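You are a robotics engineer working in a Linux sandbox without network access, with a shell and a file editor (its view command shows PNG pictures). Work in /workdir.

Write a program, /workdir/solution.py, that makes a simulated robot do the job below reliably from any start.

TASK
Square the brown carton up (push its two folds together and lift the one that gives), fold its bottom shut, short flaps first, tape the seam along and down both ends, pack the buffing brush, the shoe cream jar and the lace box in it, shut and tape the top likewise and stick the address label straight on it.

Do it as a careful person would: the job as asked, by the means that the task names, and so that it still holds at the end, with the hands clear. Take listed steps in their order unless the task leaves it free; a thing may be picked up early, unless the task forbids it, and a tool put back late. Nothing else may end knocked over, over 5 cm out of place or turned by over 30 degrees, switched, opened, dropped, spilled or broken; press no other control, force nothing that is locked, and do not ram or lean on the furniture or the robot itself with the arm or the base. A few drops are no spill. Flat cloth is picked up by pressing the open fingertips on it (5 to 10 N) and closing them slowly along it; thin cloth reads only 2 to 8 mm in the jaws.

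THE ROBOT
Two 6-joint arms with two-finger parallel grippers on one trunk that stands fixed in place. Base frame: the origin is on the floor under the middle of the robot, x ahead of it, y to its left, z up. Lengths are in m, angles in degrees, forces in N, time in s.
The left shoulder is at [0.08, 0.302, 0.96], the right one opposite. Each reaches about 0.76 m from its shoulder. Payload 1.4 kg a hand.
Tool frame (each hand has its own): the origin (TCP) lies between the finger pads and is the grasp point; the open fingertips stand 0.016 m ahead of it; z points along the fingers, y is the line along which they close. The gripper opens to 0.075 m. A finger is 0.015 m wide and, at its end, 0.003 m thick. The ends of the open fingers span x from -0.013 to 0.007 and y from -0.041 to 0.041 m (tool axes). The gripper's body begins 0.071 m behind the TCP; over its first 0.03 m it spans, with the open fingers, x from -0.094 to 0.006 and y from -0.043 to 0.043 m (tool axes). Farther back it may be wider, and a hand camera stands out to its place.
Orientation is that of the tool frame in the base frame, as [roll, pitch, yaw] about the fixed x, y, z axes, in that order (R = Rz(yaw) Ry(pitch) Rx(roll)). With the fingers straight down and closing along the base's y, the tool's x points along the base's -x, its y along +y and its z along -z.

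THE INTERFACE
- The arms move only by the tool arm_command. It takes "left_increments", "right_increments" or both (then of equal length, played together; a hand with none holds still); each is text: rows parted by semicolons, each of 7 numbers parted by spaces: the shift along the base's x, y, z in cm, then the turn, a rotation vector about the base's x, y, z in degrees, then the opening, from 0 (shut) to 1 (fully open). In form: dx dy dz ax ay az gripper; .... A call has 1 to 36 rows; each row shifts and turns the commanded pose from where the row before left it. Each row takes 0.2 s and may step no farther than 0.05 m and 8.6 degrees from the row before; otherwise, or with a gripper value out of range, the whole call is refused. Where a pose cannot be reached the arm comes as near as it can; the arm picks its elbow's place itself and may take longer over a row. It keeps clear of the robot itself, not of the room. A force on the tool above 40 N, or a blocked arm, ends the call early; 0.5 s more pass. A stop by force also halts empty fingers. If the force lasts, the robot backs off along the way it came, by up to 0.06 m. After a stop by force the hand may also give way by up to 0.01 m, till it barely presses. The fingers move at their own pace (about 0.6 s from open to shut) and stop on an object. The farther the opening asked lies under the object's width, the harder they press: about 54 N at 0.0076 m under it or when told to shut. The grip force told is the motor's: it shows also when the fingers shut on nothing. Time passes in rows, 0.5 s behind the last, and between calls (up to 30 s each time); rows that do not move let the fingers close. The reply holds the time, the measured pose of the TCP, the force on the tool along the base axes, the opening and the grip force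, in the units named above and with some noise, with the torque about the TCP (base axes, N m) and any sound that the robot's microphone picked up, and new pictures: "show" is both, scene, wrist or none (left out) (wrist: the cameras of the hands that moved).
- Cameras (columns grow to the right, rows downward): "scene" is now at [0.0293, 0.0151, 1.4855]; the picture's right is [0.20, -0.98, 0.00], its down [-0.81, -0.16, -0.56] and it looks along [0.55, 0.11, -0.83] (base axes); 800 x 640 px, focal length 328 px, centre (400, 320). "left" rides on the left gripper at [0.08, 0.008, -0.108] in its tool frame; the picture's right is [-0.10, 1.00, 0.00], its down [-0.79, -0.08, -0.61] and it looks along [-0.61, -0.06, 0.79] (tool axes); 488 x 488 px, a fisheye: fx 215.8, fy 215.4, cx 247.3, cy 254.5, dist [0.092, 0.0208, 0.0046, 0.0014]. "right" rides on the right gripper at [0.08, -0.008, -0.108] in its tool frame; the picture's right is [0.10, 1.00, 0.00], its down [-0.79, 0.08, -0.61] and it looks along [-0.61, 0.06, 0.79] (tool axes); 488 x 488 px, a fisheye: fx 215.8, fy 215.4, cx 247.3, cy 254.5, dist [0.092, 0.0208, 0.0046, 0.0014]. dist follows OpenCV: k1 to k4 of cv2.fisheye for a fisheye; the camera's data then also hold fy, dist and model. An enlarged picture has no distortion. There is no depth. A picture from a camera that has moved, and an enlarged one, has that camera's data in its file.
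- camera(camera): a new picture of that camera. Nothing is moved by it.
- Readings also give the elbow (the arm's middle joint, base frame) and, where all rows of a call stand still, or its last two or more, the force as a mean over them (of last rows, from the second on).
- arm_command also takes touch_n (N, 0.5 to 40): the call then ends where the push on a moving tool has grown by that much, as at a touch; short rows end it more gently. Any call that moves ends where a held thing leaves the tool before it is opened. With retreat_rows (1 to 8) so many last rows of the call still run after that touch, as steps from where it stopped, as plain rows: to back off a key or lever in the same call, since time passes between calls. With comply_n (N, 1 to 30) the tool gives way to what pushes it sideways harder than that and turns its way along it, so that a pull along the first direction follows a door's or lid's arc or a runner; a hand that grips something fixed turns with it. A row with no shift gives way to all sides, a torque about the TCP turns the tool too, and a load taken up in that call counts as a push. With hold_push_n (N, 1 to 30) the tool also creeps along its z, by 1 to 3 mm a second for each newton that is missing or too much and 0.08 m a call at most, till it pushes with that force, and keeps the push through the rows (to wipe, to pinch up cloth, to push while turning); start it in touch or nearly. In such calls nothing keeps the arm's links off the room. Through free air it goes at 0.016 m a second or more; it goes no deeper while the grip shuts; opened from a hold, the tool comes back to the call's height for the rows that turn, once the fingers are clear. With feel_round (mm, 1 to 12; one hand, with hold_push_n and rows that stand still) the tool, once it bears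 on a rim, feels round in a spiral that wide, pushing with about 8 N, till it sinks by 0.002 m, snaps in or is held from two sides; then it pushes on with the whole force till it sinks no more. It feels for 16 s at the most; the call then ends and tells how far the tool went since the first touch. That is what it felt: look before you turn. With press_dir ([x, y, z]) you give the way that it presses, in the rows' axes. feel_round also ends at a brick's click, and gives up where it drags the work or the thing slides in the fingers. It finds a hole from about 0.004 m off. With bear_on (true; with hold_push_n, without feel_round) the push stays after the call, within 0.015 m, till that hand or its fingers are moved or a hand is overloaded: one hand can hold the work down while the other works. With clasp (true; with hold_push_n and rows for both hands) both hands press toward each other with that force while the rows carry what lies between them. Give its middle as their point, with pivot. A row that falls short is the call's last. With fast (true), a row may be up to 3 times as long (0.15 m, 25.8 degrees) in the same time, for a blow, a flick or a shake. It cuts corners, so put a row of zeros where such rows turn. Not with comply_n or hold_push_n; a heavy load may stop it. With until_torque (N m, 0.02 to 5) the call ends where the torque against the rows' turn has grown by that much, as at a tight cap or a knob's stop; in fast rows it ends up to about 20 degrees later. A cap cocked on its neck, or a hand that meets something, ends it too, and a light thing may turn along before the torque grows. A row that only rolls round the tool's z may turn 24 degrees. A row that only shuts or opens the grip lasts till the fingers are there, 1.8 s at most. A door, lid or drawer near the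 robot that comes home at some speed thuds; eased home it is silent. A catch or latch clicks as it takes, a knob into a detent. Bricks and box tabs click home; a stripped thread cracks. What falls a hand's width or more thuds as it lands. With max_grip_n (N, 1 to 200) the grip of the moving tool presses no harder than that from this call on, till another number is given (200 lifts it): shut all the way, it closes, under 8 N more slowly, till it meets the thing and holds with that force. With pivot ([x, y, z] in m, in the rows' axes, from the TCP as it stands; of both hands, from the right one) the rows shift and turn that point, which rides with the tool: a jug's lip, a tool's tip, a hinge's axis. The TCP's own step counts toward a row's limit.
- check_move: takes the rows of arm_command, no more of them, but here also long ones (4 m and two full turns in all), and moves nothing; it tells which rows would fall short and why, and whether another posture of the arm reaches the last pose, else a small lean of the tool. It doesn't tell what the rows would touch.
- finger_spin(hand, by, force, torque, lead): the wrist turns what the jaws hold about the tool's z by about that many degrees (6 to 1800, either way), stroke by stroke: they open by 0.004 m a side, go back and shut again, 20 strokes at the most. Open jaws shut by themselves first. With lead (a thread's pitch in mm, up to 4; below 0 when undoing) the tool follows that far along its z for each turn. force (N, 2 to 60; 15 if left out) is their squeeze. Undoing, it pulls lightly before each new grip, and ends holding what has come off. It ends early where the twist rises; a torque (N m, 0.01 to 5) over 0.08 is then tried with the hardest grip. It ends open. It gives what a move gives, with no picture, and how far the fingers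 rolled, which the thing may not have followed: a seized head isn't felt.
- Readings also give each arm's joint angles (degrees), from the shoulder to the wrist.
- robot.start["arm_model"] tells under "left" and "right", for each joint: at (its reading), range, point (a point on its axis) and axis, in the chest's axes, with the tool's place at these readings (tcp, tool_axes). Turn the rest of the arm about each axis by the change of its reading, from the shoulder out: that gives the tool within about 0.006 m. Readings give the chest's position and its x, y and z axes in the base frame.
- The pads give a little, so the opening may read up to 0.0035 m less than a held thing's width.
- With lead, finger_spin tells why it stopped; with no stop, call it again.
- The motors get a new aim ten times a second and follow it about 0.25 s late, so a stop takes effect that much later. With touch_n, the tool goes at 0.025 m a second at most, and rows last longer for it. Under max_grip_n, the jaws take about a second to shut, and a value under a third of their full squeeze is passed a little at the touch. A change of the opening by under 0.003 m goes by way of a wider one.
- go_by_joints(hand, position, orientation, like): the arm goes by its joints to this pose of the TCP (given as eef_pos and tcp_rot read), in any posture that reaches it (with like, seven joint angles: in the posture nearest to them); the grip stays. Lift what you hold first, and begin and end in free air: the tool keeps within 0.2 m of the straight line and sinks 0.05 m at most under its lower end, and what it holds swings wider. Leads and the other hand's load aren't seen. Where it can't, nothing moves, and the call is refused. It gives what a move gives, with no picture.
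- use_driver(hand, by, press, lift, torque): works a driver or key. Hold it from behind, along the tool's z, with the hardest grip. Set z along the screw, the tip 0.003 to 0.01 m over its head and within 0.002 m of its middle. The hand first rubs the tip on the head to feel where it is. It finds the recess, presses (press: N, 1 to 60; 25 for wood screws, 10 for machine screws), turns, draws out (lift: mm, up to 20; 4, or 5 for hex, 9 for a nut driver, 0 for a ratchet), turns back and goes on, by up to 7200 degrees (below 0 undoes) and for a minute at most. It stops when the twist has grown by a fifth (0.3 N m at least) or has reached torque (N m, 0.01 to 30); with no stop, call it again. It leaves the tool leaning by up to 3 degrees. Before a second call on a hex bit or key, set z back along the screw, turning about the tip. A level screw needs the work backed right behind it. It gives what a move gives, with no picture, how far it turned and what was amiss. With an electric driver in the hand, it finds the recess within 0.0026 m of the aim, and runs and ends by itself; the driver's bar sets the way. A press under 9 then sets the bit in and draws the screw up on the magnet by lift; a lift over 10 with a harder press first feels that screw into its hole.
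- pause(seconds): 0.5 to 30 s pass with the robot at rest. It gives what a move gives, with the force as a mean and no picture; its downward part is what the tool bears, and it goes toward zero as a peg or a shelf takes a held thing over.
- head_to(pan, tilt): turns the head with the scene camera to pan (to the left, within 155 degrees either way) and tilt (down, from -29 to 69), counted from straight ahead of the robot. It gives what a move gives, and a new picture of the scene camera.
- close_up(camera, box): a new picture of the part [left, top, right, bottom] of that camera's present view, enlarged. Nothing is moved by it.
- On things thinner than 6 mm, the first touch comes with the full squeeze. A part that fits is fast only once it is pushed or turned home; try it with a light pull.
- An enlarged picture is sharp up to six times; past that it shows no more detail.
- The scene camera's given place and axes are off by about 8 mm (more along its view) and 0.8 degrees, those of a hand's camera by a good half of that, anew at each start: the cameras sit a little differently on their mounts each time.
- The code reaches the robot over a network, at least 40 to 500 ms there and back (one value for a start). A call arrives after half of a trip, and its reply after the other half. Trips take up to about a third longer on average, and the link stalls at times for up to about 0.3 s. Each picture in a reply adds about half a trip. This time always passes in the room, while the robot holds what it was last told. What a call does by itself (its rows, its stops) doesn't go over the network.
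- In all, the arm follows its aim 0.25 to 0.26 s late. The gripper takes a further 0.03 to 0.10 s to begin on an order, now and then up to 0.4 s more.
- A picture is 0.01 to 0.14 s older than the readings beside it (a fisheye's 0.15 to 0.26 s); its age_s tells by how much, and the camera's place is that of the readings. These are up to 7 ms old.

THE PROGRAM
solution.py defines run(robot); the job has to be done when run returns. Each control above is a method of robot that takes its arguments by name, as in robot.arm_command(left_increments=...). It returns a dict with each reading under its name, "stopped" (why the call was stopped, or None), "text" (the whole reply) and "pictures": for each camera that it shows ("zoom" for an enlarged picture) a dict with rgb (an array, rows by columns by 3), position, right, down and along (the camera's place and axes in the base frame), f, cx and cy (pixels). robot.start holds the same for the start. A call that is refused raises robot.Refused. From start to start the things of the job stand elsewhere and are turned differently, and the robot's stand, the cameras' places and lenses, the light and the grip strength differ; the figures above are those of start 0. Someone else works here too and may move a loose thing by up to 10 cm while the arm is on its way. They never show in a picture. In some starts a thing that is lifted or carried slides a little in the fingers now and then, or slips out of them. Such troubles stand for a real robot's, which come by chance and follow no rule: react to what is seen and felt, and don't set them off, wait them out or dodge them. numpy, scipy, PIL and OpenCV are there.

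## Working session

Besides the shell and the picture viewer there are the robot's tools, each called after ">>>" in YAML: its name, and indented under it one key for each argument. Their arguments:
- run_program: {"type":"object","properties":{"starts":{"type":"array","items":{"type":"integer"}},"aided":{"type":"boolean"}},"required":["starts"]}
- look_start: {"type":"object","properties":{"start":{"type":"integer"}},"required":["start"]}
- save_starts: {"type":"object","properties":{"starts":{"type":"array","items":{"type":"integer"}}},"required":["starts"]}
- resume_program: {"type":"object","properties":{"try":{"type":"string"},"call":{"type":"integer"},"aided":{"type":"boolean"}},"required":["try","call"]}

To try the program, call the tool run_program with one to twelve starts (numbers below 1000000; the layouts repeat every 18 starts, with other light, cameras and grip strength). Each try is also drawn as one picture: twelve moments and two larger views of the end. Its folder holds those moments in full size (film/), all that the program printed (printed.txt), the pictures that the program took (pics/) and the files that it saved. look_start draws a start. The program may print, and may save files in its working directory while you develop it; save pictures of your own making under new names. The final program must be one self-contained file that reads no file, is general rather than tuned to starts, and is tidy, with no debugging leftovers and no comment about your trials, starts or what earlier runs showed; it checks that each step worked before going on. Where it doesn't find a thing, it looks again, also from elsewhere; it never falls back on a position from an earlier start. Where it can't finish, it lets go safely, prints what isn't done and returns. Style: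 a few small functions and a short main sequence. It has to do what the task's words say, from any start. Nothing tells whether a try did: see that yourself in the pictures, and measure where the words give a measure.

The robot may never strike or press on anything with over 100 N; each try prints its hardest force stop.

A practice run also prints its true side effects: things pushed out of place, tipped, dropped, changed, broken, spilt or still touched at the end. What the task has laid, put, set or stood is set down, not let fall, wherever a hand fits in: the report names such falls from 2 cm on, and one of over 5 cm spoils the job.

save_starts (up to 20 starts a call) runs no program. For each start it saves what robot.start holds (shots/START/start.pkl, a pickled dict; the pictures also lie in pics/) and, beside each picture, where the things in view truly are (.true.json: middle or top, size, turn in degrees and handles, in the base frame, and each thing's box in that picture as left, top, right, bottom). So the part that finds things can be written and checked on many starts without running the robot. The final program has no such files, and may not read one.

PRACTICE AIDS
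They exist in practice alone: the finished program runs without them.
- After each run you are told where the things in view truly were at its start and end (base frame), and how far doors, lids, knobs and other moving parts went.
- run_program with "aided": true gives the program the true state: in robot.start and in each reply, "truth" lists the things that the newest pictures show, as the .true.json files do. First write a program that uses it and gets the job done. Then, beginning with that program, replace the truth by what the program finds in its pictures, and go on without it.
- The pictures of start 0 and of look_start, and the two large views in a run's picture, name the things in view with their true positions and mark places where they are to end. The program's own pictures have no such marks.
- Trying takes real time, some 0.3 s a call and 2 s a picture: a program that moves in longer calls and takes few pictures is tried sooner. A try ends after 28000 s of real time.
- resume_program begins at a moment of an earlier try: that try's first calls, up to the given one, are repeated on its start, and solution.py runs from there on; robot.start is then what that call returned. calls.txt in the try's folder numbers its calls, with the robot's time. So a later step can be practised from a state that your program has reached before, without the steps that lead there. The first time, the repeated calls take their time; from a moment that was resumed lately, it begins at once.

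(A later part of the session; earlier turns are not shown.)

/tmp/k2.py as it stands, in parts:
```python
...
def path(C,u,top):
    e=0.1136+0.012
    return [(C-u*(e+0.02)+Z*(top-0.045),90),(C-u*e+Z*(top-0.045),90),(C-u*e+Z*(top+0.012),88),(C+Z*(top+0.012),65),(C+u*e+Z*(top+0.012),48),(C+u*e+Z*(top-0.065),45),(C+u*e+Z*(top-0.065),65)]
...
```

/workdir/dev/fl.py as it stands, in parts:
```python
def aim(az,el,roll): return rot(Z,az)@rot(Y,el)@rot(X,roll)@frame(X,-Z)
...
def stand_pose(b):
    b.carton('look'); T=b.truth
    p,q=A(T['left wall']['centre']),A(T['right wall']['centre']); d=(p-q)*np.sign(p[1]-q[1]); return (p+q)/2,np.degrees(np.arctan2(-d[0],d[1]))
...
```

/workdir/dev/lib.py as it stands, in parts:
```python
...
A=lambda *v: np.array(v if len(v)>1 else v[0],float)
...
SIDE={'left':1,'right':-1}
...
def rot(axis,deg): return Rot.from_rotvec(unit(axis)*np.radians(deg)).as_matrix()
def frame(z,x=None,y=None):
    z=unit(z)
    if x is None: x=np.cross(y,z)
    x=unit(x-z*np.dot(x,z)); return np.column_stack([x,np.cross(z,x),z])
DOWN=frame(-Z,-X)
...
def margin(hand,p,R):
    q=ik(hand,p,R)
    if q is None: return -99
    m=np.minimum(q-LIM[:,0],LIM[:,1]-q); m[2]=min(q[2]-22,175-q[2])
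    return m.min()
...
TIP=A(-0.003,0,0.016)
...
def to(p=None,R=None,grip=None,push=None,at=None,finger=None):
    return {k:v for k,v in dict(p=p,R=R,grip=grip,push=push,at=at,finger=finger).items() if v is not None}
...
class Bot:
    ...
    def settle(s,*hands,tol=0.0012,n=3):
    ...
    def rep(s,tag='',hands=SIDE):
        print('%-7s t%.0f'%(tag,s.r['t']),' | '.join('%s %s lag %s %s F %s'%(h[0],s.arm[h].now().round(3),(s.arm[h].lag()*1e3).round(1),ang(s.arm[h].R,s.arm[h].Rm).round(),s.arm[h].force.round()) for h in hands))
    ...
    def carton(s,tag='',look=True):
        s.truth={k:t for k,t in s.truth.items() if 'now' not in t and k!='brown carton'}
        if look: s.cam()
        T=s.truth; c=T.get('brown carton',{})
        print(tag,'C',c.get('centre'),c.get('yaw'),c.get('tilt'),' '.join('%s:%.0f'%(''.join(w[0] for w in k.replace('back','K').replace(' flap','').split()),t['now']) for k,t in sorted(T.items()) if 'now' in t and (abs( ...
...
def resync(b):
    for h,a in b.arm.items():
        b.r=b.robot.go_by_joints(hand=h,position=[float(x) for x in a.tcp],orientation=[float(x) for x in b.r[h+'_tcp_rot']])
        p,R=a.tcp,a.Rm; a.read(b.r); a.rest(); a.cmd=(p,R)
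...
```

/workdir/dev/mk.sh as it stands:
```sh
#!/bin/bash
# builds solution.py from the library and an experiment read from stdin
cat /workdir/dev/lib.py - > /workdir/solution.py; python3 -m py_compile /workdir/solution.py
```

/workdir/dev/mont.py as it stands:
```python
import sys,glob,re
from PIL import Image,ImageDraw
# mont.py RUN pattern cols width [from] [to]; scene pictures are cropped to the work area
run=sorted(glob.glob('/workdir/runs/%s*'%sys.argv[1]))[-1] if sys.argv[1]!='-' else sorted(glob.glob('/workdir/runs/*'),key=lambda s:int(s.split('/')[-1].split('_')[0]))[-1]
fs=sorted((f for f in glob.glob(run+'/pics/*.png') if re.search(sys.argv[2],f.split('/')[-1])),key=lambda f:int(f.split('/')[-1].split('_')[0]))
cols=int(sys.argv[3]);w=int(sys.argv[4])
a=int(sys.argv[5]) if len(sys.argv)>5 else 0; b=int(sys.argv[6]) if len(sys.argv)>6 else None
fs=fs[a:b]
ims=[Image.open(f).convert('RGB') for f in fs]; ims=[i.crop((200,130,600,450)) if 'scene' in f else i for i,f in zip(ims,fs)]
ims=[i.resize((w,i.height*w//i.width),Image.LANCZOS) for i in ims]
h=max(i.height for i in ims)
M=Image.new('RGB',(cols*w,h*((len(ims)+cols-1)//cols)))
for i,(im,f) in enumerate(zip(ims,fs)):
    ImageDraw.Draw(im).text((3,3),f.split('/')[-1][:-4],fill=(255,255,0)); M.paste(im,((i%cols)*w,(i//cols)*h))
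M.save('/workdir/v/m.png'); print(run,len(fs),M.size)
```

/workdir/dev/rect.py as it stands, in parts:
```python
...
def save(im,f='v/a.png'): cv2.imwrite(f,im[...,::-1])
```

View /workdir/start0/pics/000_scene.png

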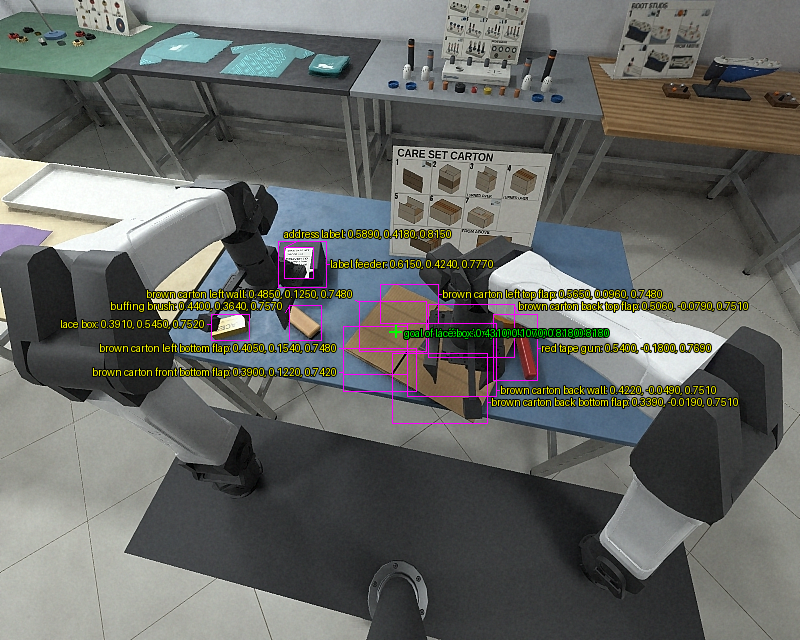

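```bash
cd /workdir; cat runs/034_start14/printed.txt | tail -30; cat runs/035_start14/printed.txt | tail -30; tail -25 runs/035_start14/solution.py; cat runs/033_start14/printed.txt; python3 dev/mont.py 035 'zoom|scene' 4 400
```

```text
look C [0.34, -0.02, 0.866] -98.0 90 fb:-1 lb:75 lw:87 rb:69 rw:87
press   t171 l [0.428 0.057 0.92 ] lag [ 0.3  0.5 -1.1] [-0. -0.  0.] F [-1.  1. 10.] | r [ 0.401 -0.125  0.912] lag [ 2.1 -0.1  7.4] [ 0. -1. -0.] F [2. 2. 5.]
press C [0.341, -0.02, 0.866] -98.0 90 Kw:93 fb:-1 lb:98 lw:87 rb:99 rw:87
slid    t176 l [0.402 0.038 0.919] lag [-3.2  1.7  0.1] [0. 1. 0.] F [-1.  2.  8.] | r [ 0.479 -0.124  0.904] lag [11.7  4.1 15.5] [ 1. -4.  0.] F [-1.  0.  3.]
slid C [0.364, -0.071, 0.866] -70.0 90 Kw:93 fb:-1 lb:75 lw:87 rb:69 rw:87
look C [0.36, -0.071, 0.866] -72.0 90 fb:-1 lb:75 lw:87 rb:69 rw:87
by      t187 l [ 0.516 -0.005  0.975] lag [0.4 1.6 1.8] [-0. -0.  0.] F [ 3. -1.  1.] | r [ 0.34  -0.059  0.904] lag [ 0.1 -0.4  1. ] [ 0. -0.  0.] F [ 0. -2. -2.]
most C [0.344, -0.087, 0.866] -68.0 90 Kb:9 Kt:-2 Kw:90 fb:-1 ft:6 lb:75 lw:90 rb:70 rw:90
        t191 l [ 0.491 -0.008  0.946] lag [-47.8 -18.3 -25.8] [ 1.  8. -7.] F [ 5.  6. 14.] | r [ 0.339 -0.066  0.892] lag [12.7 10.1 12.6] [ 3. -4. -1.] F [-5. -5.  0.]
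free C [0.367, -0.073, 0.866] -69.0 90 Kb:2 Kw:92 fb:-1 lb:74 lw:88 rb:69 rw:88
look C [0.367, -0.073, 0.866] -69.0 90 Kb:2 Kw:92 fb:-1 lb:74 lw:88 rb:69 rw:88
by      t200 l [ 0.533 -0.035  0.904] lag [-0.4  1.7  1. ] [-0. -0.  0.] F [2. 0. 1.] | r [ 0.36  -0.101  0.976] lag [0.5 0.1 0.1] [ 0. -0.  0.] F [-2. -2. -1.]
most C [0.418, -0.098, 0.866] -53.0 90 Kb:5 Kt:2 Kw:91 fb:1 ft:-6 lb:75 lw:89 rb:69 rw:89
        t204 l [ 0.549 -0.013  0.894] lag [-27.  -24.9  10.2] [-2.  2. -5.] F [ 9.  4. -3.] | r [ 0.414 -0.094  0.909] lag [16.9 20.7 11.7] [ 5. -4.  2.] F [-9. -5. 13.]
look C [0.407, -0.095, 0.865] -64.0 82 Kb:1 Kt:1 Kw:91 fb:2 lb:74 lw:89 rb:69 rw:89
by      t211 l [0.528 0.043 0.992] lag [-20.4 -10.6  -7.3] [-1.  4. -3.] F [ 3.  2. -0.] | r [ 0.39  -0.095  0.87 ] lag [41.  21.7 50.3] [  6. -11.  -1.] F [-3. -2.  2.]
   >> t215 ['stopped in row 13 (left hand): the arm was blocked (hand on something outside); the commanded pose is now the measured one']
held C [0.405, -0.078, 0.859] -51.0 74 Kb:5 Kt:1 Kw:91 fb:4 ft:6 lb:74 lt:1 lw:89 rb:70 rw:89
        t215 l [0.537 0.05  0.981] lag [0. 0. 0.] [0. 0. 0.] F [0. 2. 2.] | r [ 0.374 -0.103  0.861] lag [0. 0. 0.] [0. 0. 0.] F [-1.  0.  1.]
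alone C [0.376, -0.099, 0.866] -47.0 90 Kb:2 Kt:1 Kw:92 fb:1 ft:2 lb:74 lw:88 rb:69 rw:88
        t219 l [0.528 0.05  0.975] lag [8.6 0.4 6.3] [-0. -2.  1.] F [-2.  2. -0.] | r [ 0.4   -0.225  0.925] lag [-9.  -3.3 -4. ] [-1.  1.  0.] F [-2.  1. -2.]
look C [0.34, -0.02, 0.866] -98.0 90 fb:-1 lb:75 lw:87 rb:69 rw:87
   >> t168 ['left hand out of reach, approached as far as the arm can: row 9 (row 9: the arm would meet the other arm; short by 0.022 m and 0.0 degrees)', 'right hand out of reach, approached as far as the arm can: row 9 (row 9: the arm would meet the other arm; short by 0.01 m and 0.0 degrees)']
   >> t169 ['left hand out of reach, approached as far as the arm can: row 1 (row 1: the arm would meet the other arm; short by 0.013 m and 1.0 degrees)', 'right hand out of reach, approached as far as the arm can: row 1 (row 1: the arm would meet the other arm; short by 0.008 m and 1.0 degrees)', 'stopped in row 1 (left hand): the arm was
most C [0.34, -0.02, 0.866] -98.0 90 Kw:93 fb:-1 lb:75 lw:87 rb:69 rw:87
        t169 l [0.423 0.041 0.961] lag [0. 0. 0.] [0. 0. 0.] F [-1. -0.  0.] | r [ 0.407 -0.099  0.951] lag [0. 0. 0.] [0. 0. 0.] F [-1.  0. -0.]
   >> t171 ['left hand out of reach, approached as far as the arm can: row 1 (row 1: the arm would meet the other arm; short by 0.015 m and 1.0 degrees)']
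free C [0.34, -0.02, 0.866] -98.0 90 Kw:93 fb:-1 lb:75 lw:87 rb:69 rw:87
   >> t172 ['left hand out of reach, approached as far as the arm can: row 1 (row 1: the arm would meet the other arm; short by 0.018 m and 1.0 degrees)', 'right hand out of reach, approached as far as the arm can: row 1 (row 1: the arm would meet the other arm; short by 0.01 m and 1.0 degrees)']
most C [0.34, -0.02, 0.866] -98.0 90 Kw:93 fb:-1 lb:75 lw:87 rb:69 rw:87
        t172 l [0.423 0.04  0.956] lag [0. 0. 0.] [0. 0. 0.] F [ 2. -1.  2.] | r [ 0.406 -0.099  0.938] lag [0. 0. 0.] [0. 0. 0.] F [ 0. -0.  2.]
   >> t174 ['left hand out of reach, approached as far as the arm can: row 1 (row 1: the arm would meet the other arm; short by 0.02 m and 1.0 degrees)']
free C [0.34, -0.02, 0.866] -98.0 90 Kw:93 fb:-1 lb:75 lw:87 rb:82 rw:87
   >> t176 ['left hand out of reach, approached as far as the arm can: row 1 (row 1: the arm would meet the other arm; short by 0.019 m and 1.0 degrees)', 'right hand out of reach, approached as far as the arm can: row 1 (row 1: the arm would meet the other arm; short by 0.006 m and 1.0 degrees)']
most C [0.34, -0.02, 0.866] -98.0 90 Kw:93 fb:-1 lb:75 lw:87 rb:82 rw:87
        t176 l [0.422 0.04  0.954] lag [0. 0. 0.] [0. 0. 0.] F [-1.  2.  0.] | r [ 0.407 -0.096  0.924] lag [0. 0. 0.] [0. 0. 0.] F [ 0. -0.  2.]
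waited C [0.34, -0.02, 0.866] -98.0 90 Kw:93 fb:-1 lb:75 lw:87 rb:83 rw:87
   >> t194 ['left hand out of reach, approached as far as the arm can: row 1 (row 1: the arm would meet the other arm; short by 0.015 m and 1.0 degrees)']
free C [0.34, -0.02, 0.866] -98.0 90 Kw:93 fb:-1 lb:75 lw:87 rb:96 rw:87
   >> t195 ['left hand out of reach, approached as far as the arm can: row 1 (row 1: the arm would meet the other arm; short by 0.019 m and 1.0 degrees)', 'right hand out of reach, approached as far as the arm can: row 1 (row 1: the arm would meet the other arm; short by 0.01 m and 1.0 degrees)']
most C [0.34, -0.02, 0.866] -98.0 90 Kw:93 fb:-1 lb:75 lw:87 rb:96 rw:87
        t195 l [0.422 0.039 0.951] lag [0. 0. 0.] [0. 0. 0.] F [1. 0. 1.] | r [ 0.407 -0.096  0.91 ] lag [0. 0. 0.] [0. 0. 0.] F [-0. -0.  2.]
   >> t197 ['left hand out of reach, approached as far as the arm can: row 1 (row 1: the arm would meet the other arm; short by 0.017 m and 2.0 degrees)']
free C [0.34, -0.02, 0.866] -98.0 90 Kw:93 fb:-1 lb:75 lw:87 rb:108 rw:87
def hold(b,along=0.07,force=16):
    C,yaw=stand_pose(b); F=rot(Z,yaw); a,l=F@X,F@Y; zh=C[2]+0.0505; H=A(*C[:2],zh)+l*along+a*0.0765; R=F@aim(-90,45,0)
    f=1 if R[:,1]@a>0 else -1
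    def step(th,N,off=0,grip=0.6):
        t=np.radians(th); e=np.cos(t)*Z-a*np.sin(t); n=a*np.cos(t)+Z*np.sin(t)
        return to(H+e*0.056+n*(0.004+off),R,grip,at=TIP,finger=f,push=-Z*N)
    b.go([dict(step(20,0,0.015),p=step(20,0,0.015)['p']+l*0.07),step(20,0,0.01)],w=70); b.settle('left',n=1); b.rep('by')
    b.go([step(30,0),step(45,2),step(60,4),step(75,6),step(90,8),step(90,force)],v=0.05); b.carton('held'); b.rep()
    b.go(right=[to(b.R.now()+Z*0.03-a*0.02,push=0),to(b.R.now()+Z*0.06-a*0.04-l*0.12)],v=0.08); b.carton('alone'); b.rep()
    b.zoom('scene',A(*C[:2],zh),90,b.last)
def run(robot):
    b=Bot(robot); resync(b)
    C,yaw=stand_pose(b); F=rot(Z,yaw); zh=C[2]+0.047
    def step(th,N=0,off=0):
        out={}
        for h,s in SIDE.items():
            o=F@Y*s; t=np.radians(th); e=np.cos(t)*Z-o*np.sin(t); n=o*np.cos(t)+Z*np.sin(t)
            out[h]=to(A(*C[:2],zh)+o*0.1117+e*0.06+n*(0.004+off),F@aim(s*np.interp(th,(120,160),(-5,25)),np.interp(th,(120,160),(70,74)),s*np.interp(th,(120,160),(0,25))),0,at=TIP,push=-n*N)
        return out
    def go(*steps,**kw): b.go(**{k:[s[k] for s in steps] for k in SIDE},**kw)
    go(step(50,0,0.02),step(60),w=70)
    for most,wait in((135,0),(135,0),(135,15),(155,0)):
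        go(*[step(t,4) for t in np.linspace(75,most,5)],v=0.06); b.carton('most'); b.rep()
        if wait: robot.pause(seconds=wait); b.carton('waited')
        go(*[step(t) for t in np.linspace(most,55,5)],v=0.08); b.carton('free')
look C [0.336, -0.038, 0.866] -95.0 90 Kw:87 ft:1 lw:93 rw:93
by      t128 l [0.424 0.086 0.899] lag [1.5 0.4 2.2] [ 0. -0.  0.] F [-4. -0.  1.] | r [ 0.4   -0.167  0.97 ] lag [ 0.8 -0.9  2.6] [-0. -1.  0.] F [ 2. -2.  1.]
30 C [0.334, -0.032, 0.866] -96.0 90 Kw:93 ft:1 lw:87 rb:33 rw:87
        t130 l [0.42  0.069 0.9  ] lag [4.  5.  1.2] [ 0. -1.  1.] F [3. 3. 3.] | r [ 0.399 -0.123  0.958] lag [ 5.4 -2.6  8.7] [-0. -1. -0.] F [ 1. -5.  4.]
60 C [0.334, -0.032, 0.866] -96.0 90 Kw:93 ft:1 lw:87 rb:67 rw:87
        t132 l [0.421 0.07  0.9  ] lag [3.7 4.2 1.5] [ 0. -0.  0.] F [2. 1. 1.] | r [ 0.401 -0.103  0.935] lag [ 6.4  0.1 11.7] [ 0. -1. -0.] F [-5. -4.  2.]
most C [0.334, -0.032, 0.866] -96.0 90 Kw:93 ft:1 lw:87 rb:126 rw:87
        t136 l [0.419 0.072 0.896] lag [5.1 2.3 4.6] [ 0. -1.  0.] F [-3. -0. -0.] | r [ 0.401 -0.099  0.873] lag [ 5.2 -8.4  0.5] [-1. -1. -0.] F [4. 4. 8.]
free C [0.335, -0.036, 0.866] -96.0 90 Kw:93 lw:87 rb:69 rw:87
look C [0.335, -0.036, 0.866] -96.0 90 Kw:93 lw:87 rb:69 rw:87
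by      t145 l [0.424 0.078 0.97 ] lag [1.1 0.5 3.3] [-0. -0.  0.] F [-2.  0.  1.] | r [ 0.394 -0.173  0.897] lag [ 3.3 -1.5  4. ] [-0. -1.  0.] F [-3. -1. -1.]
30 C [0.335, -0.035, 0.866] -96.0 90 Kw:93 lb:39 lw:87 rb:69 rw:87
        t148 l [0.416 0.039 0.96 ] lag [ 4.2 -2.7  7.1] [-1. -1. -0.] F [-0.  4.  4.] | r [ 0.394 -0.159  0.897] lag [ 4.6 -3.9  4.2] [-0. -0. -0.] F [ 2. -4. -2.]
60 C [0.335, -0.036, 0.866] -96.0 90 Kw:93 lb:71 lw:87 rb:69 rw:87
        t150 l [0.416 0.02  0.94 ] lag [ 1.8 -6.2  7. ] [-1. -1. -0.] F [-5.  6.  3.] | r [ 0.394 -0.159  0.897] lag [ 4.4 -3.5  4.4] [-0. -0. -0.] F [-0. -2. -1.]
most C [0.335, -0.025, 0.868] -97.0 90 Kw:93 fb:-2 ft:2 lb:134 lw:87 rb:69 rw:87
        t154 l [0.413 0.017 0.878] lag [ 5.2  1.3 -4.8] [ 1. -1.  0.] F [ 3. -4.  9.] | r [ 0.395 -0.161  0.896] lag [ 3.8 -2.4  5.4] [ 0. -0.  0.] F [ 1. -0. -1.]
free C [0.34, -0.02, 0.866] -98.0 90 Kw:93 fb:-1 lb:75 lw:87 rb:69 rw:87
look C [0.34, -0.02, 0.866] -98.0 90 fb:-1 lb:75 lw:87 rb:69 rw:87
!! limit left [19. 55. 26. 88. 54.  7.] [0.4695 0.0455 0.9934]
Traceback (most recent call last):
  File "solution.py", line 202, in run
    fold(b,'far','near',90,7,True); fold(b,'near','far',90,7,True)
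    ~~~~^^^^^^^^^^^^^^^^^^^^^^^^^^
  File "solution.py", line 193, in fold
    go(step(0,0,0.03,0.03),step(0,0,0.012),w=70); b.settle('left','right',n=1); b.rep('by')
    ~~^^^^^^^^^^^^^^^^^^^^^^^^^^^^^^^^^^^^^^^^^^
  File "solution.py", line 192, in go
    def go(*steps,**kw): b.go(**{k:[s[k] for s in steps] for k in SIDE},**kw)
                         ~~~~^^^^^^^^^^^^^^^^^^^^^^^^^^^^^^^^^^^^^^^^^^^^^^^^
  File "solution.py", line 110, in go
    rows[h].append(a.row())
                   ~~~~~^^
  File "solution.py", line 78, in row
    if q is None: raise RuntimeError('%s out of reach %s'%(s.hand,s.p))
                  ^^^^^^^^^^^^^^^^^^^^^^^^^^^^^^^^^^^^^^^^^^^^^^^^^^^^^
RuntimeError: left out of reach [0.4879 0.0139 0.9977]
/workdir/runs/035_start14 11 (1600, 960)
```

View /workdir/v/m.png

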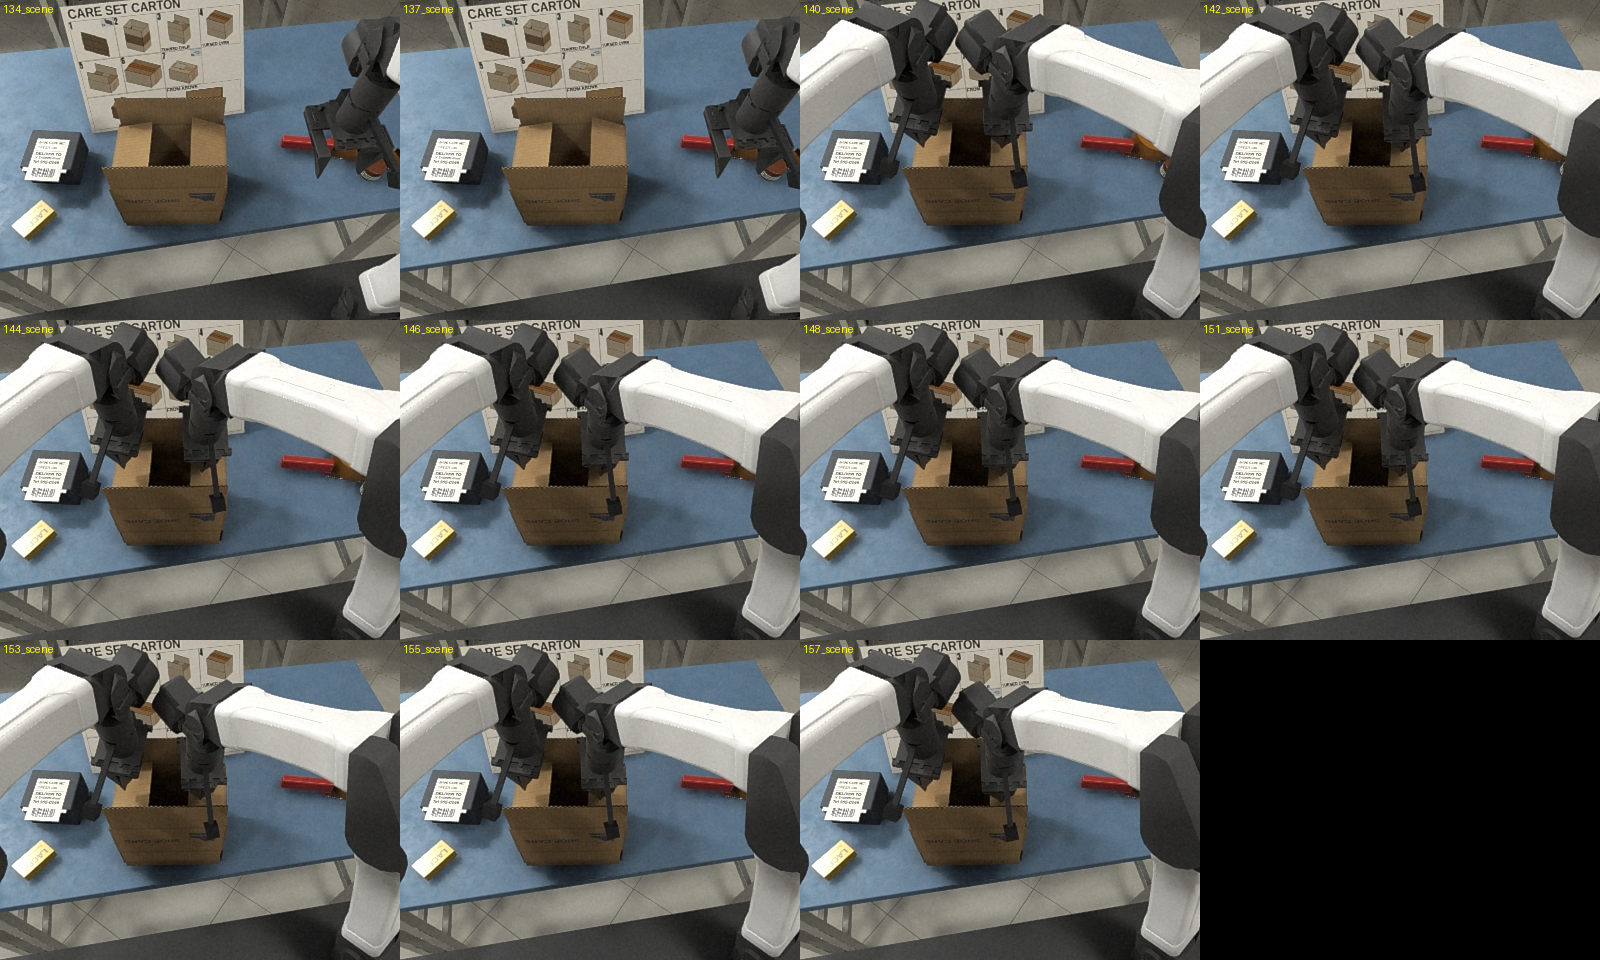

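```bash
cd /workdir; cat >> dev/fl.py <<'E'
def overbend(b,side,most=150):
    C,yaw=stand_pose(b); F=rot(Z,yaw); zh=C[2]+0.047; s=SIDE[side]
    def step(th,N=0,off=0):
        o=F@Y*s; t=np.radians(th); e=np.cos(t)*Z-o*np.sin(t); n=o*np.cos(t)+Z*np.sin(t)
        return to(A(*C[:2],zh)+o*0.1117+e*0.06+n*(0.004+off),F@aim(s*np.interp(th,(120,160),(-5,35)),70,s*np.interp(th,(120,160),(0,35))),0,at=TIP,push=-Z*N)
    def go(*steps,**kw): b.go(**{side:list(steps)},**kw)
    go(step(50,0,0.02),step(60),w=70)
    go(*[step(t,4) for t in np.linspace(75,most,5)],v=0.06); b.carton('most')
    go(*[step(t) for t in np.linspace(most,55,5)],v=0.08); go(step(50,0,0.02),to(A(0.3,0.33*s,1.0),DOWN,1,at=(0,0,0)),w=70)
def move_by_flap(b,xy,yaw1):
    C,yaw=stand_pose(b); top=C[2]+0.0505+0.076
    def at(c,yaw,up=0,grip=None):
        F=rot(Z,yaw); w=to(A(*c[:2],top-0.02+up)+F@A(-0.0765,-0.03-up*0.7,0),F@aim(90,55,0),grip,at=(0,0,0)); print(round(margin('right',w['p'],w['R'])),end=' '); return w
    b.go(right=[at(C,yaw,0.05,0.6),at(C,yaw)],w=70); b.settle('right',n=1); b.go(right=to(grip=0)); b.rep('pinch',['right'])
    b.go(right=[at(C[:2]+(A(xy)-C[:2])*t,yaw+(yaw1-yaw)*t,0.002) for t in(0.33,0.66,1)],v=0.08,w=25); b.settle('right',n=1)
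    b.go(right=to(grip=0.5)); b.go(right=at(xy,yaw1,0.05)); b.carton('moved')
E
(cat dev/fl.py; cat <<'E'
def run(robot):
    b=Bot(robot); resync(b)
    overbend(b,'left'); overbend(b,'right'); move_by_flap(b,(0.445,-0.04),30)
    C,yaw=stand_pose(b); F=rot(Z,yaw); a,l=F@X,F@Y; zh=C[2]+0.0505; c=A(*C[:2],zh)
    RL,RR=F@aim(-92,35,-75),F@aim(10,46,-80)
    def step(th,N,off=0):
        t=np.radians(th); e=np.cos(t)*Z+a*np.sin(t); n=-a*np.cos(t)+Z*np.sin(t)
        return (to(c+a*(0.0765+0.004+off)+Z*0.04+l*0.02,RL,0,at=TIP,push=-a*N*np.cos(t)),to(c-a*0.0765+e*0.062+n*(0.004+off)+l*0.02,RR,0,at=TIP,push=-n*N-Z*0.3*N*np.cos(t)))
    def go(*steps,**kw): b.go(*map(list,zip(*steps)),**kw)
    f=step(0,0,0.025); go((dict(f[0],p=f[0]['p']+l*0.12),dict(f[1],p=f[1]['p']+Z*0.03-a*0.01)),step(0,0,0.012),w=70); b.settle('left','right',n=1); b.rep('by')
    for th,N in((3,3),(7,6),(10,8),(14,10),(18,12),(30,10),(45,8),(60,8),(75,8),(90,8)):
        go(step(th,N),v=0.05); b.carton('%d %d'%(th,N)); b.rep()
        if th==30 and max(b.truth.get(k,{}).get('now',0) for k in('front bottom flap','back bottom flap'))<16: return
E
) | dev/mk.sh
```

```text
(no output)
```

>>> resume_program:
  try: "033_start14"
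  call: 104
  aided: true

```text
start 14: the program ran to its end; ended at 226 s after 46 calls; force stops 0; side effects: care carton back bottom is still touched; care carton front bottom is still touched; picture: runs/037_start14/film.png
truly, at the start (base frame, m): buffing brush middle [0.392, 0.166, 0.757], turned -3.0 degrees; brown carton inside top [0.372, -0.023, 0.818], turned -85.0 degrees; shoe cream jar middle [0.402, -0.534, 0.76], turned -166.0 degrees; lace box middle [0.396, 0.291, 0.752], turned 132.0 degrees; address label middle [0.518, 0.237, 0.815], turned -98.0 degrees; brown carton back bottom flap middle [0.341, -0.176, 0.751], turned to 0.0 degrees (shut 90.0, open 0.0); brown carton front bottom flap middle [0.328, -0.027, 0.742], turned to 0.0 degrees (shut 90.0, open 0.0); brown carton left bottom flap middle [0.329, 0.009, 0.748], turned to 0.0 degrees (shut 90.0, open 0.0); brown carton back wall middle [0.429, -0.169, 0.751], turned to 178.0 degrees (shut 90.0, open 0.0); brown carton left wall middle [0.413, 0.016, 0.748], turned to 2.0 degrees (shut 90.0, open 0.0); brown carton back top flap middle [0.518, -0.161, 0.751], turned to 0.0 degrees (shut 90.0, open 0.0); brown carton front top flap middle [0.505, -0.012, 0.742], turned to 0.0 degrees (shut 90.0, open 0.0); brown carton left top flap middle [0.498, 0.023, 0.748], turned to 0.0 degrees (shut 90.0, open 0.0); label feeder middle [0.543, 0.233, 0.777], turned -98.0 degrees; red tape gun middle [0.556, -0.381, 0.769], turned 8.0 degrees; leaflet middle [0.736, -0.05, 0.873], turned -89.0 degrees
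truly, at the end (base frame, m): brown carton middle [0.477, -0.082, 0.866], turned -34.0 degrees; buffing brush middle [0.359, 0.426, 0.757], turned -6.0 degrees; brown carton inside top [0.52, -0.017, 0.909], turned -34.0 degrees; shoe cream jar middle [0.401, -0.534, 0.76], turned -166.0 degrees; lace box middle [0.396, 0.291, 0.752], turned 132.0 degrees; address label middle [0.516, 0.245, 0.815], turned -102.0 degrees; brown carton back bottom flap middle [0.564, 0.041, 0.951], turned to 8.0 degrees (shut 90.0, open 0.0); brown carton front bottom flap middle [0.488, -0.065, 0.95], turned to 28.1 degrees (shut 90.0, open 0.0); brown carton back wall middle [0.566, 0.044, 0.862], turned to 91.5 degrees (shut 90.0, open 0.0); brown carton left bottom flap middle [0.46, 0.023, 0.914], turned to 86.3 degrees (shut 90.0, open 0.0); brown carton right bottom flap middle [0.584, -0.059, 0.917], turned to 81.2 degrees (shut 90.0, open 0.0); brown carton left wall middle [0.429, 0.044, 0.864], turned to 88.5 degrees (shut 90.0, open 0.0); brown carton back top flap middle [0.558, 0.032, 0.776], turned to 18.7 degrees (shut 90.0, open 0.0); brown carton right wall middle [0.614, -0.082, 0.864], turned to 88.5 degrees (shut 90.0, open 0.0); brown carton left top flap middle [0.427, 0.042, 0.779], turned to -0.1 degrees (shut 90.0, open 0.0); brown carton front top flap middle [0.475, -0.085, 0.778], turned to -2.3 degrees (shut 90.0, open 0.0)
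truly, parts that move: brown carton back bottom flap turns from 90 (shut) to 0 (open) degrees: 0 at the start, -0.2 to 8.6 on the way, 8 at the end; brown carton front bottom flap turns from 90 (shut) to 0 (open) degrees: 0 at the start, -1.3 to 28.1 on the way, 28.1 at the end; brown carton left bottom flap turns from 90 (shut) to 0 (open) degrees: 0 at the start, 0 to 143.4 on the way, 86.3 at the end; brown carton back wall turns from 90 (shut) to 0 (open) degrees: 178 at the start, 87.4 to 178 on the way, 91.5 at the end; brown carton left wall turns from 90 (shut) to 0 (open) degrees: 2 at the start, 2 to 92.6 on the way, 88.5 at the end; brown carton back top flap turns from 90 (shut) to 0 (open) degrees: 0 at the start, 0 to 18.7 on the way, 18.7 at the end; brown carton front top flap turns from 90 (shut) to 0 (open) degrees: 0 at the start, -2.3 to 1.2 on the way, -2.3 at the end; brown carton left top flap turns from 90 (shut) to 0 (open) degrees: 0 at the start, -0.1 to 0.9 on the way, -0.1 at the end
 [0.424, -0.102, 0.867] -44.0 90 Kb:3 Kw:92 fb:7 lb:82 lw:88 rb:76 rw:88
        t210 l [0.522 0.022 0.949] lag [6.7 3.4 7.3] [ 0. -2.  1.] F [ 2.  2. -0.] | r [ 0.417 -0.083  0.978] lag [-3.  -0.6  1. ] [0. 0. 1.] F [-5. -4. -2.]
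7 6 C [0.424, -0.103, 0.867] -44.0 90 Kb:3 Kw:91 fb:11 lb:82 lw:89 rb:76 rw:89
        t212 l [0.52 0.02 0.95] lag [8.3 5.  6.7] [ 1. -2.  1.] F [ 8.  2. -0.] | r [ 0.421 -0.079  0.977] lag [-3.7 -1.3  1.3] [-0.  1.  1.] F [-5. -6.  0.]
10 8 C [0.424, -0.104, 0.867] -44.0 90 Kb:3 Kw:91 fb:15 lb:82 lw:89 rb:76 rw:89
        t213 l [0.519 0.019 0.95 ] lag [9.9 6.2 6.9] [ 0. -2.  1.] F [ 8.  4. -0.] | r [ 0.424 -0.077  0.976] lag [-4.  -1.   1.9] [0. 1. 1.] F [-8. -6.  0.]
14 10 C [0.426, -0.104, 0.866] -44.0 90 Kb:4 Kt:1 Kw:91 fb:15 lb:82 lw:89 rb:76 rw:89
        t215 l [0.519 0.019 0.949] lag [9.7 6.  7.2] [ 0. -2.  1.] F [ 9.  6. -2.] | r [ 0.426 -0.076  0.976] lag [-2.8  0.4  1.5] [0. 1. 1.] F [-12. -10.   3.]
18 12 C [0.427, -0.102, 0.866] -44.0 90 Kb:6 Kt:2 Kw:91 fb:16 lb:82 lw:89 rb:77 rw:89
        t217 l [0.519 0.019 0.949] lag [9.1 5.9 7.1] [ 0. -2.  1.] F [10.  8. -1.] | r [ 0.428 -0.074  0.976] lag [-2.1  1.2  1.2] [0. 0. 1.] F [-12. -10.   5.]
30 10 C [0.435, -0.096, 0.866] -43.0 90 Kb:6 Kt:9 Kw:91 fb:17 lb:83 lw:89 rb:77 rw:89
        t218 l [0.527 0.027 0.949] lag [ 1.9 -2.2  7.7] [-1. -1. -1.] F [ 6.  7. -2.] | r [ 0.436 -0.067  0.975] lag [-0.8  2.6 -2.5] [0. 0. 1.] F [-11. -11.   8.]
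45 8 C [0.443, -0.09, 0.866] -42.0 91 Kb:8 Kt:14 Kw:91 fb:18 ft:-2 lb:83 lw:89 rb:78 rw:89
        t220 l [0.534 0.035 0.948] lag [ -5.4 -10.3   8.7] [-2. -0. -3.] F [ 3.  6. -4.] | r [ 0.445 -0.06   0.973] lag [ -0.2   4.6 -10.2] [0. 1. 1.] F [-10.  -9.  12.]
60 8 C [0.457, -0.085, 0.866] -39.0 91 Kb:9 Kt:18 Kw:91 fb:19 ft:-2 lb:84 lw:89 rb:78 rw:89
        t222 l [0.541 0.046 0.947] lag [-12.9 -20.7   9.7] [-3.  1. -4.] F [ 5.  6. -2.] | r [ 0.459 -0.052  0.972] lag [ -6.6   4.9 -20.7] [-0.  3.  2.] F [-9. -8. 14.]
75 8 C [0.467, -0.083, 0.866] -36.0 91 Kb:8 Kt:19 Kw:91 fb:22 ft:-2 lb:85 lw:89 rb:79 rw:89
        t224 l [0.546 0.051 0.947] lag [-17.6 -26.2   9.7] [-3.  1. -6.] F [ 5.  5. -1.] | r [ 0.469 -0.049  0.965] lag [-11.2   6.2 -28.3] [-1.  4.  2.] F [-10.  -8.  18.]
90 8 C [0.477, -0.082, 0.866] -34.0 91 Kb:8 Kt:19 Kw:91 fb:27 ft:-2 lb:86 lw:89 rb:81 rw:88
        t226 l [0.551 0.056 0.947] lag [-22.2 -31.5   9.4] [-4.  2. -7.] F [ 2.  4. -2.] | r [ 0.479 -0.044  0.961] lag [-18.9   3.2 -40.7] [-2.  6.  3.] F [-9. -8. 19.]
```

```bash
cd /workdir; head -14 runs/037_start14/printed.txt; python3 dev/mont.py 037 'zoom|scene' 5 320
```

```text
look C [0.34, -0.02, 0.866] -98.0 90 fb:-1 lb:75 lw:87 rb:69 rw:87
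most C [0.339, -0.019, 0.866] -98.0 90 Kw:87 ft:1 lb:143 lw:93 rb:69 rw:93
look C [0.342, -0.013, 0.866] -98.0 90 lb:82 lw:91 rb:69 rw:91
most C [0.342, -0.013, 0.866] -98.0 90 Kw:91 fb:4 lb:82 lw:89 rb:134 rw:89
look C [0.343, -0.014, 0.866] -98.0 90 fb:1 lb:82 lw:88 rb:76 rw:88
29 43 pinch   t196 r [ 0.338 -0.044  0.969] lag [ 0.5 -1.4  3.3] [ 0. -0.  0.] F [1. 0. 1.]
31 18 2 -16 !! limit right [  19.   32.   61.   95.   57. -104.] [ 0.4028 -0.12    0.9985]
moved C [0.426, -0.096, 0.866] -46.0 90 Kw:93 lb:81 lw:87 rb:76 rw:87
look C [0.426, -0.096, 0.866] -46.0 90 Kw:93 lb:81 lw:87 rb:76 rw:87
by      t209 l [0.538 0.032 0.958] lag [-1.   1.1 -1.8] [ 0.  0. -0.] F [1. 2. 2.] | r [ 0.403 -0.094  0.976] lag [-0.1  0.2  2.4] [ 0. -0.  0.] F [ 1. -0.  3.]
3 3 C [0.424, -0.102, 0.867] -44.0 90 Kb:3 Kw:92 fb:7 lb:82 lw:88 rb:76 rw:88
        t210 l [0.522 0.022 0.949] lag [6.7 3.4 7.3] [ 0. -2.  1.] F [ 2.  2. -0.] | r [ 0.417 -0.083  0.978] lag [-3.  -0.6  1. ] [0. 0. 1.] F [-5. -4. -2.]
7 6 C [0.424, -0.103, 0.867] -44.0 90 Kb:3 Kw:91 fb:11 lb:82 lw:89 rb:76 rw:89
        t212 l [0.52 0.02 0.95] lag [8.3 5.  6.7] [ 1. -2.  1.] F [ 8.  2. -0.] | r [ 0.421 -0.079  0.977] lag [-3.7 -1.3  1.3] [-0.  1.  1.] F [-5. -6.  0.]
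/workdir/runs/037_start14 18 (1600, 1024)
```

View /workdir/v/m.png

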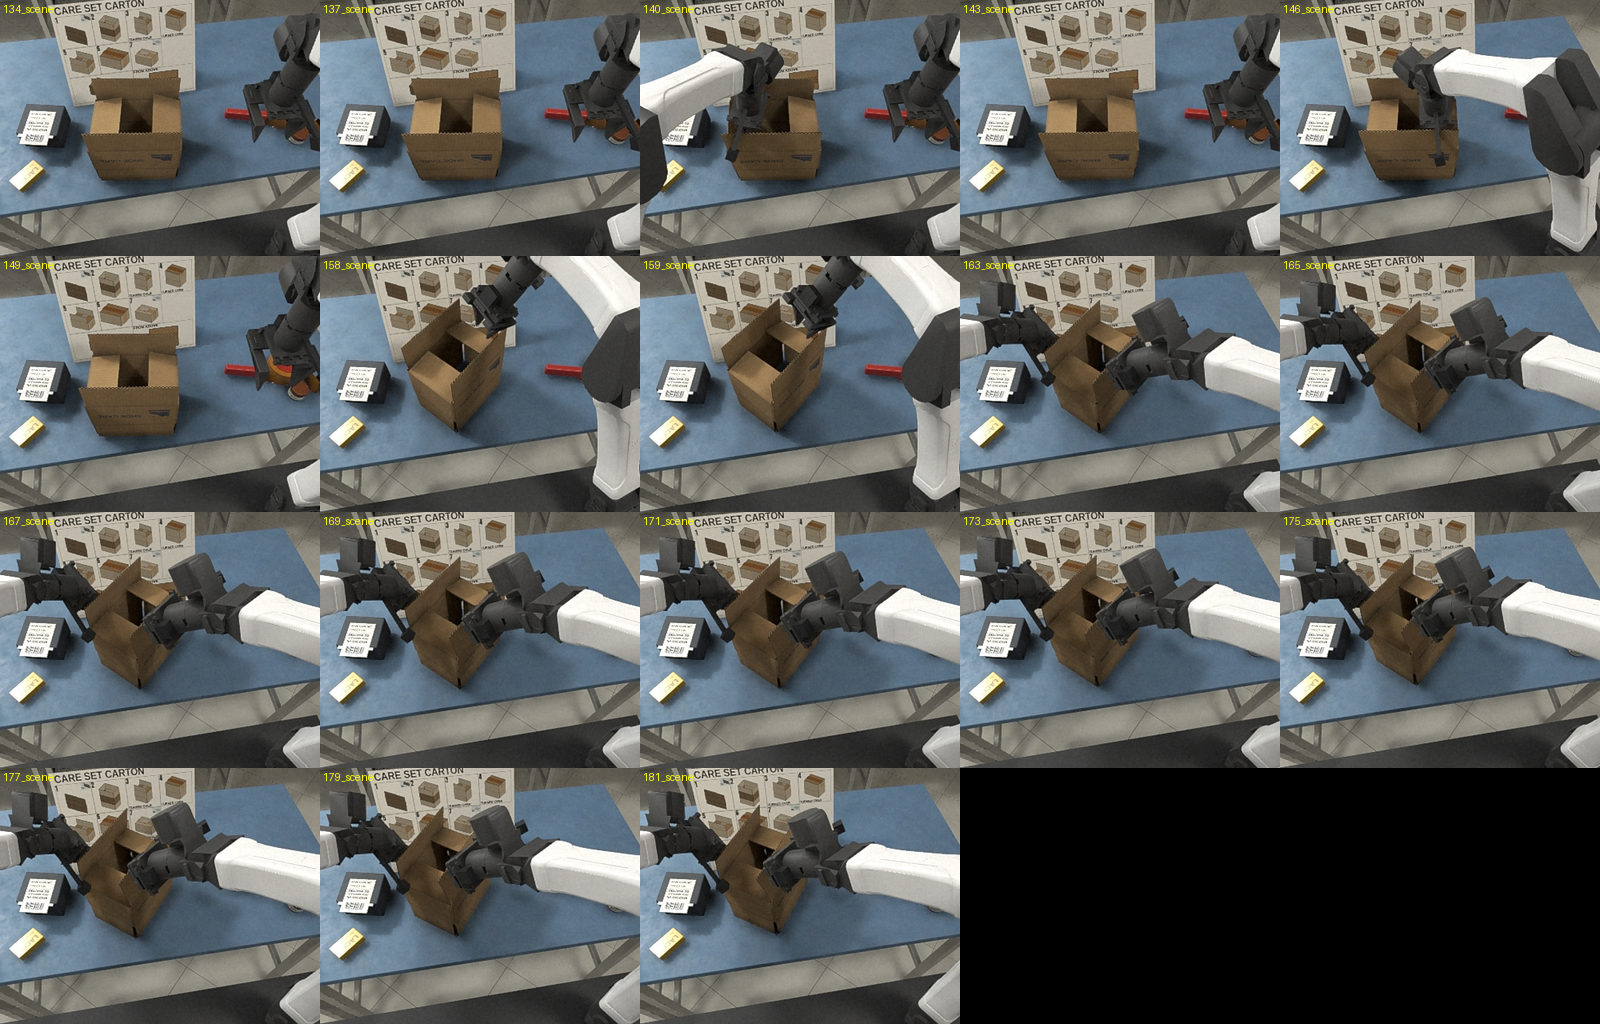

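```bash
cd /workdir; cat dev/geo.py; cat > /tmp/t1.py <<'E'
import sys; sys.path.insert(0,'/workdir/dev')
from lib import *
def aim(az,el,roll=0): return rot(Z,az)@rot(Y,el)@rot(X,roll)@frame(X,-Z)
def m(h,p,R,at=np.zeros(3)): return round(margin(h,p-R@at,R))
for zh in(0.917,0.841):
  for cx,cy,psi in((0.41,-0.04,0),(0.42,-0.04,20),(0.42,-0.04,30),(0.445,-0.04,30),(0.43,-0.08,25)):
    F=rot(Z,psi); c=A(cx,cy,zh); out=[]
    for s in(1,-1):
      for eps in(25,40):
        r=[]
        for th in(0,30,55):
            Q=rot(Y,-s*th); r.append(m('left',c+F@(X*s*0.0765+Q@A(0,0.085,0.052)),F@Q@aim(-90,eps)))
        out.append(r)
    heel=[m('right',c+F@A(-0.028,0.066,up),F@aim(90,49,180),TIP) for up in(0,0.06,0.1)]
    print(zh,cx,cy,psi,out,heel)
E
python3 /tmp/t1.py
```

```text
import sys; sys.path.insert(0,'/workdir/dev')
from lib import *
def hand_points(grip,skip=0.012):
    P=[]
    for d in np.arange(skip,0.088,0.009):
        for s in(1,-1):
            for x in np.linspace(-0.013-0.68*d,0.007-0.15*d,4):
                for y in (0,min(0.003+0.42*d,0.028)*(1-0.6*abs(x+0.003+0.42*d)/(0.01+0.27*d))): P.append((x,s*(0.0375*grip+y),0.016-d))
    P+=[(x,y,z) for x in np.linspace(-0.094,0.006,6) for y in np.linspace(-0.043,0.043,5) for z in(-0.071,-0.101)]
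    P+=[(-0.044+r*np.cos(t),r*np.sin(t),z) for t in np.arange(8)*np.pi/4 for z,r in((-0.12,0.03),(-0.145,0.035),(-0.17,0.045),(-0.2,0.04))]
    return np.array(P)
def dist(P,c,R,half):
    d=abs((P-c)@R)-half; return (np.linalg.norm(np.maximum(d,0),axis=1)+np.minimum(d.max(1),0)).min()
def sphere_dirs(step=12,lo=10):
    for el in np.arange(lo,91,step):
        for az in np.arange(-180,180,step/max(np.cos(np.radians(el)),0.15)):
            yield el,az
def tool(az,el,roll): return rot(Z,az)@rot(Y,el)@rot(X,roll)@frame(X,-Z)
0.917 0.41 -0.04 0 [[27, 36, 37], [33, 54, 37], [32, 20, 12], [46, 19, -19]] [-8, -8, -8]
0.917 0.42 -0.04 20 [[42, 42, 27], [53, 52, 33], [37, 36, 21], [52, 39, 20]] [21, 21, 15]
0.917 0.42 -0.04 30 [[52, 36, 25], [61, 48, 34], [35, 39, 32], [51, 47, 26]] [23, 11, 1]
0.917 0.445 -0.04 30 [[51, 41, 29], [60, 53, 38], [39, 44, 31], [55, 46, 25]] [18, 5, -5]
0.917 0.43 -0.08 25 [[51, 45, 33], [60, 57, 42], [42, 46, 31], [59, 46, 25]] [24, 12, 3]
0.841 0.41 -0.04 0 [[27, 36, 28], [42, 54, 33], [32, 20, 13], [46, 32, -5]] [-8, -8, -8]
0.841 0.42 -0.04 20 [[42, 35, 15], [53, 43, 28], [27, 36, 21], [41, 39, 20]] [21, 21, 21]
0.841 0.42 -0.04 30 [[44, 29, 13], [57, 39, 29], [25, 31, 32], [40, 47, 26]] [35, 26, 18]
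0.841 0.445 -0.04 30 [[50, 34, 15], [60, 44, 33], [29, 37, 31], [44, 46, 25]] [31, 21, 13]
0.841 0.43 -0.08 25 [[51, 38, 18], [60, 48, 37], [33, 41, 31], [48, 46, 25]] [36, 27, 20]
```

```bash
cd /workdir; python3 - <<'E'
from PIL import Image
a=Image.open('runs/037_start14/pics/158_scene.png').crop((330,130,520,290)).resize((760,640),Image.LANCZOS)
b=Image.open('runs/037_start14/pics/134_scene.png').crop((470,130,660,340)).resize((580,640),Image.LANCZOS)
M=Image.new('RGB',(1340,640)); M.paste(a,(0,0)); M.paste(b,(760,0)); M.save('v/a.png')
E
```

```text
(no output)
```

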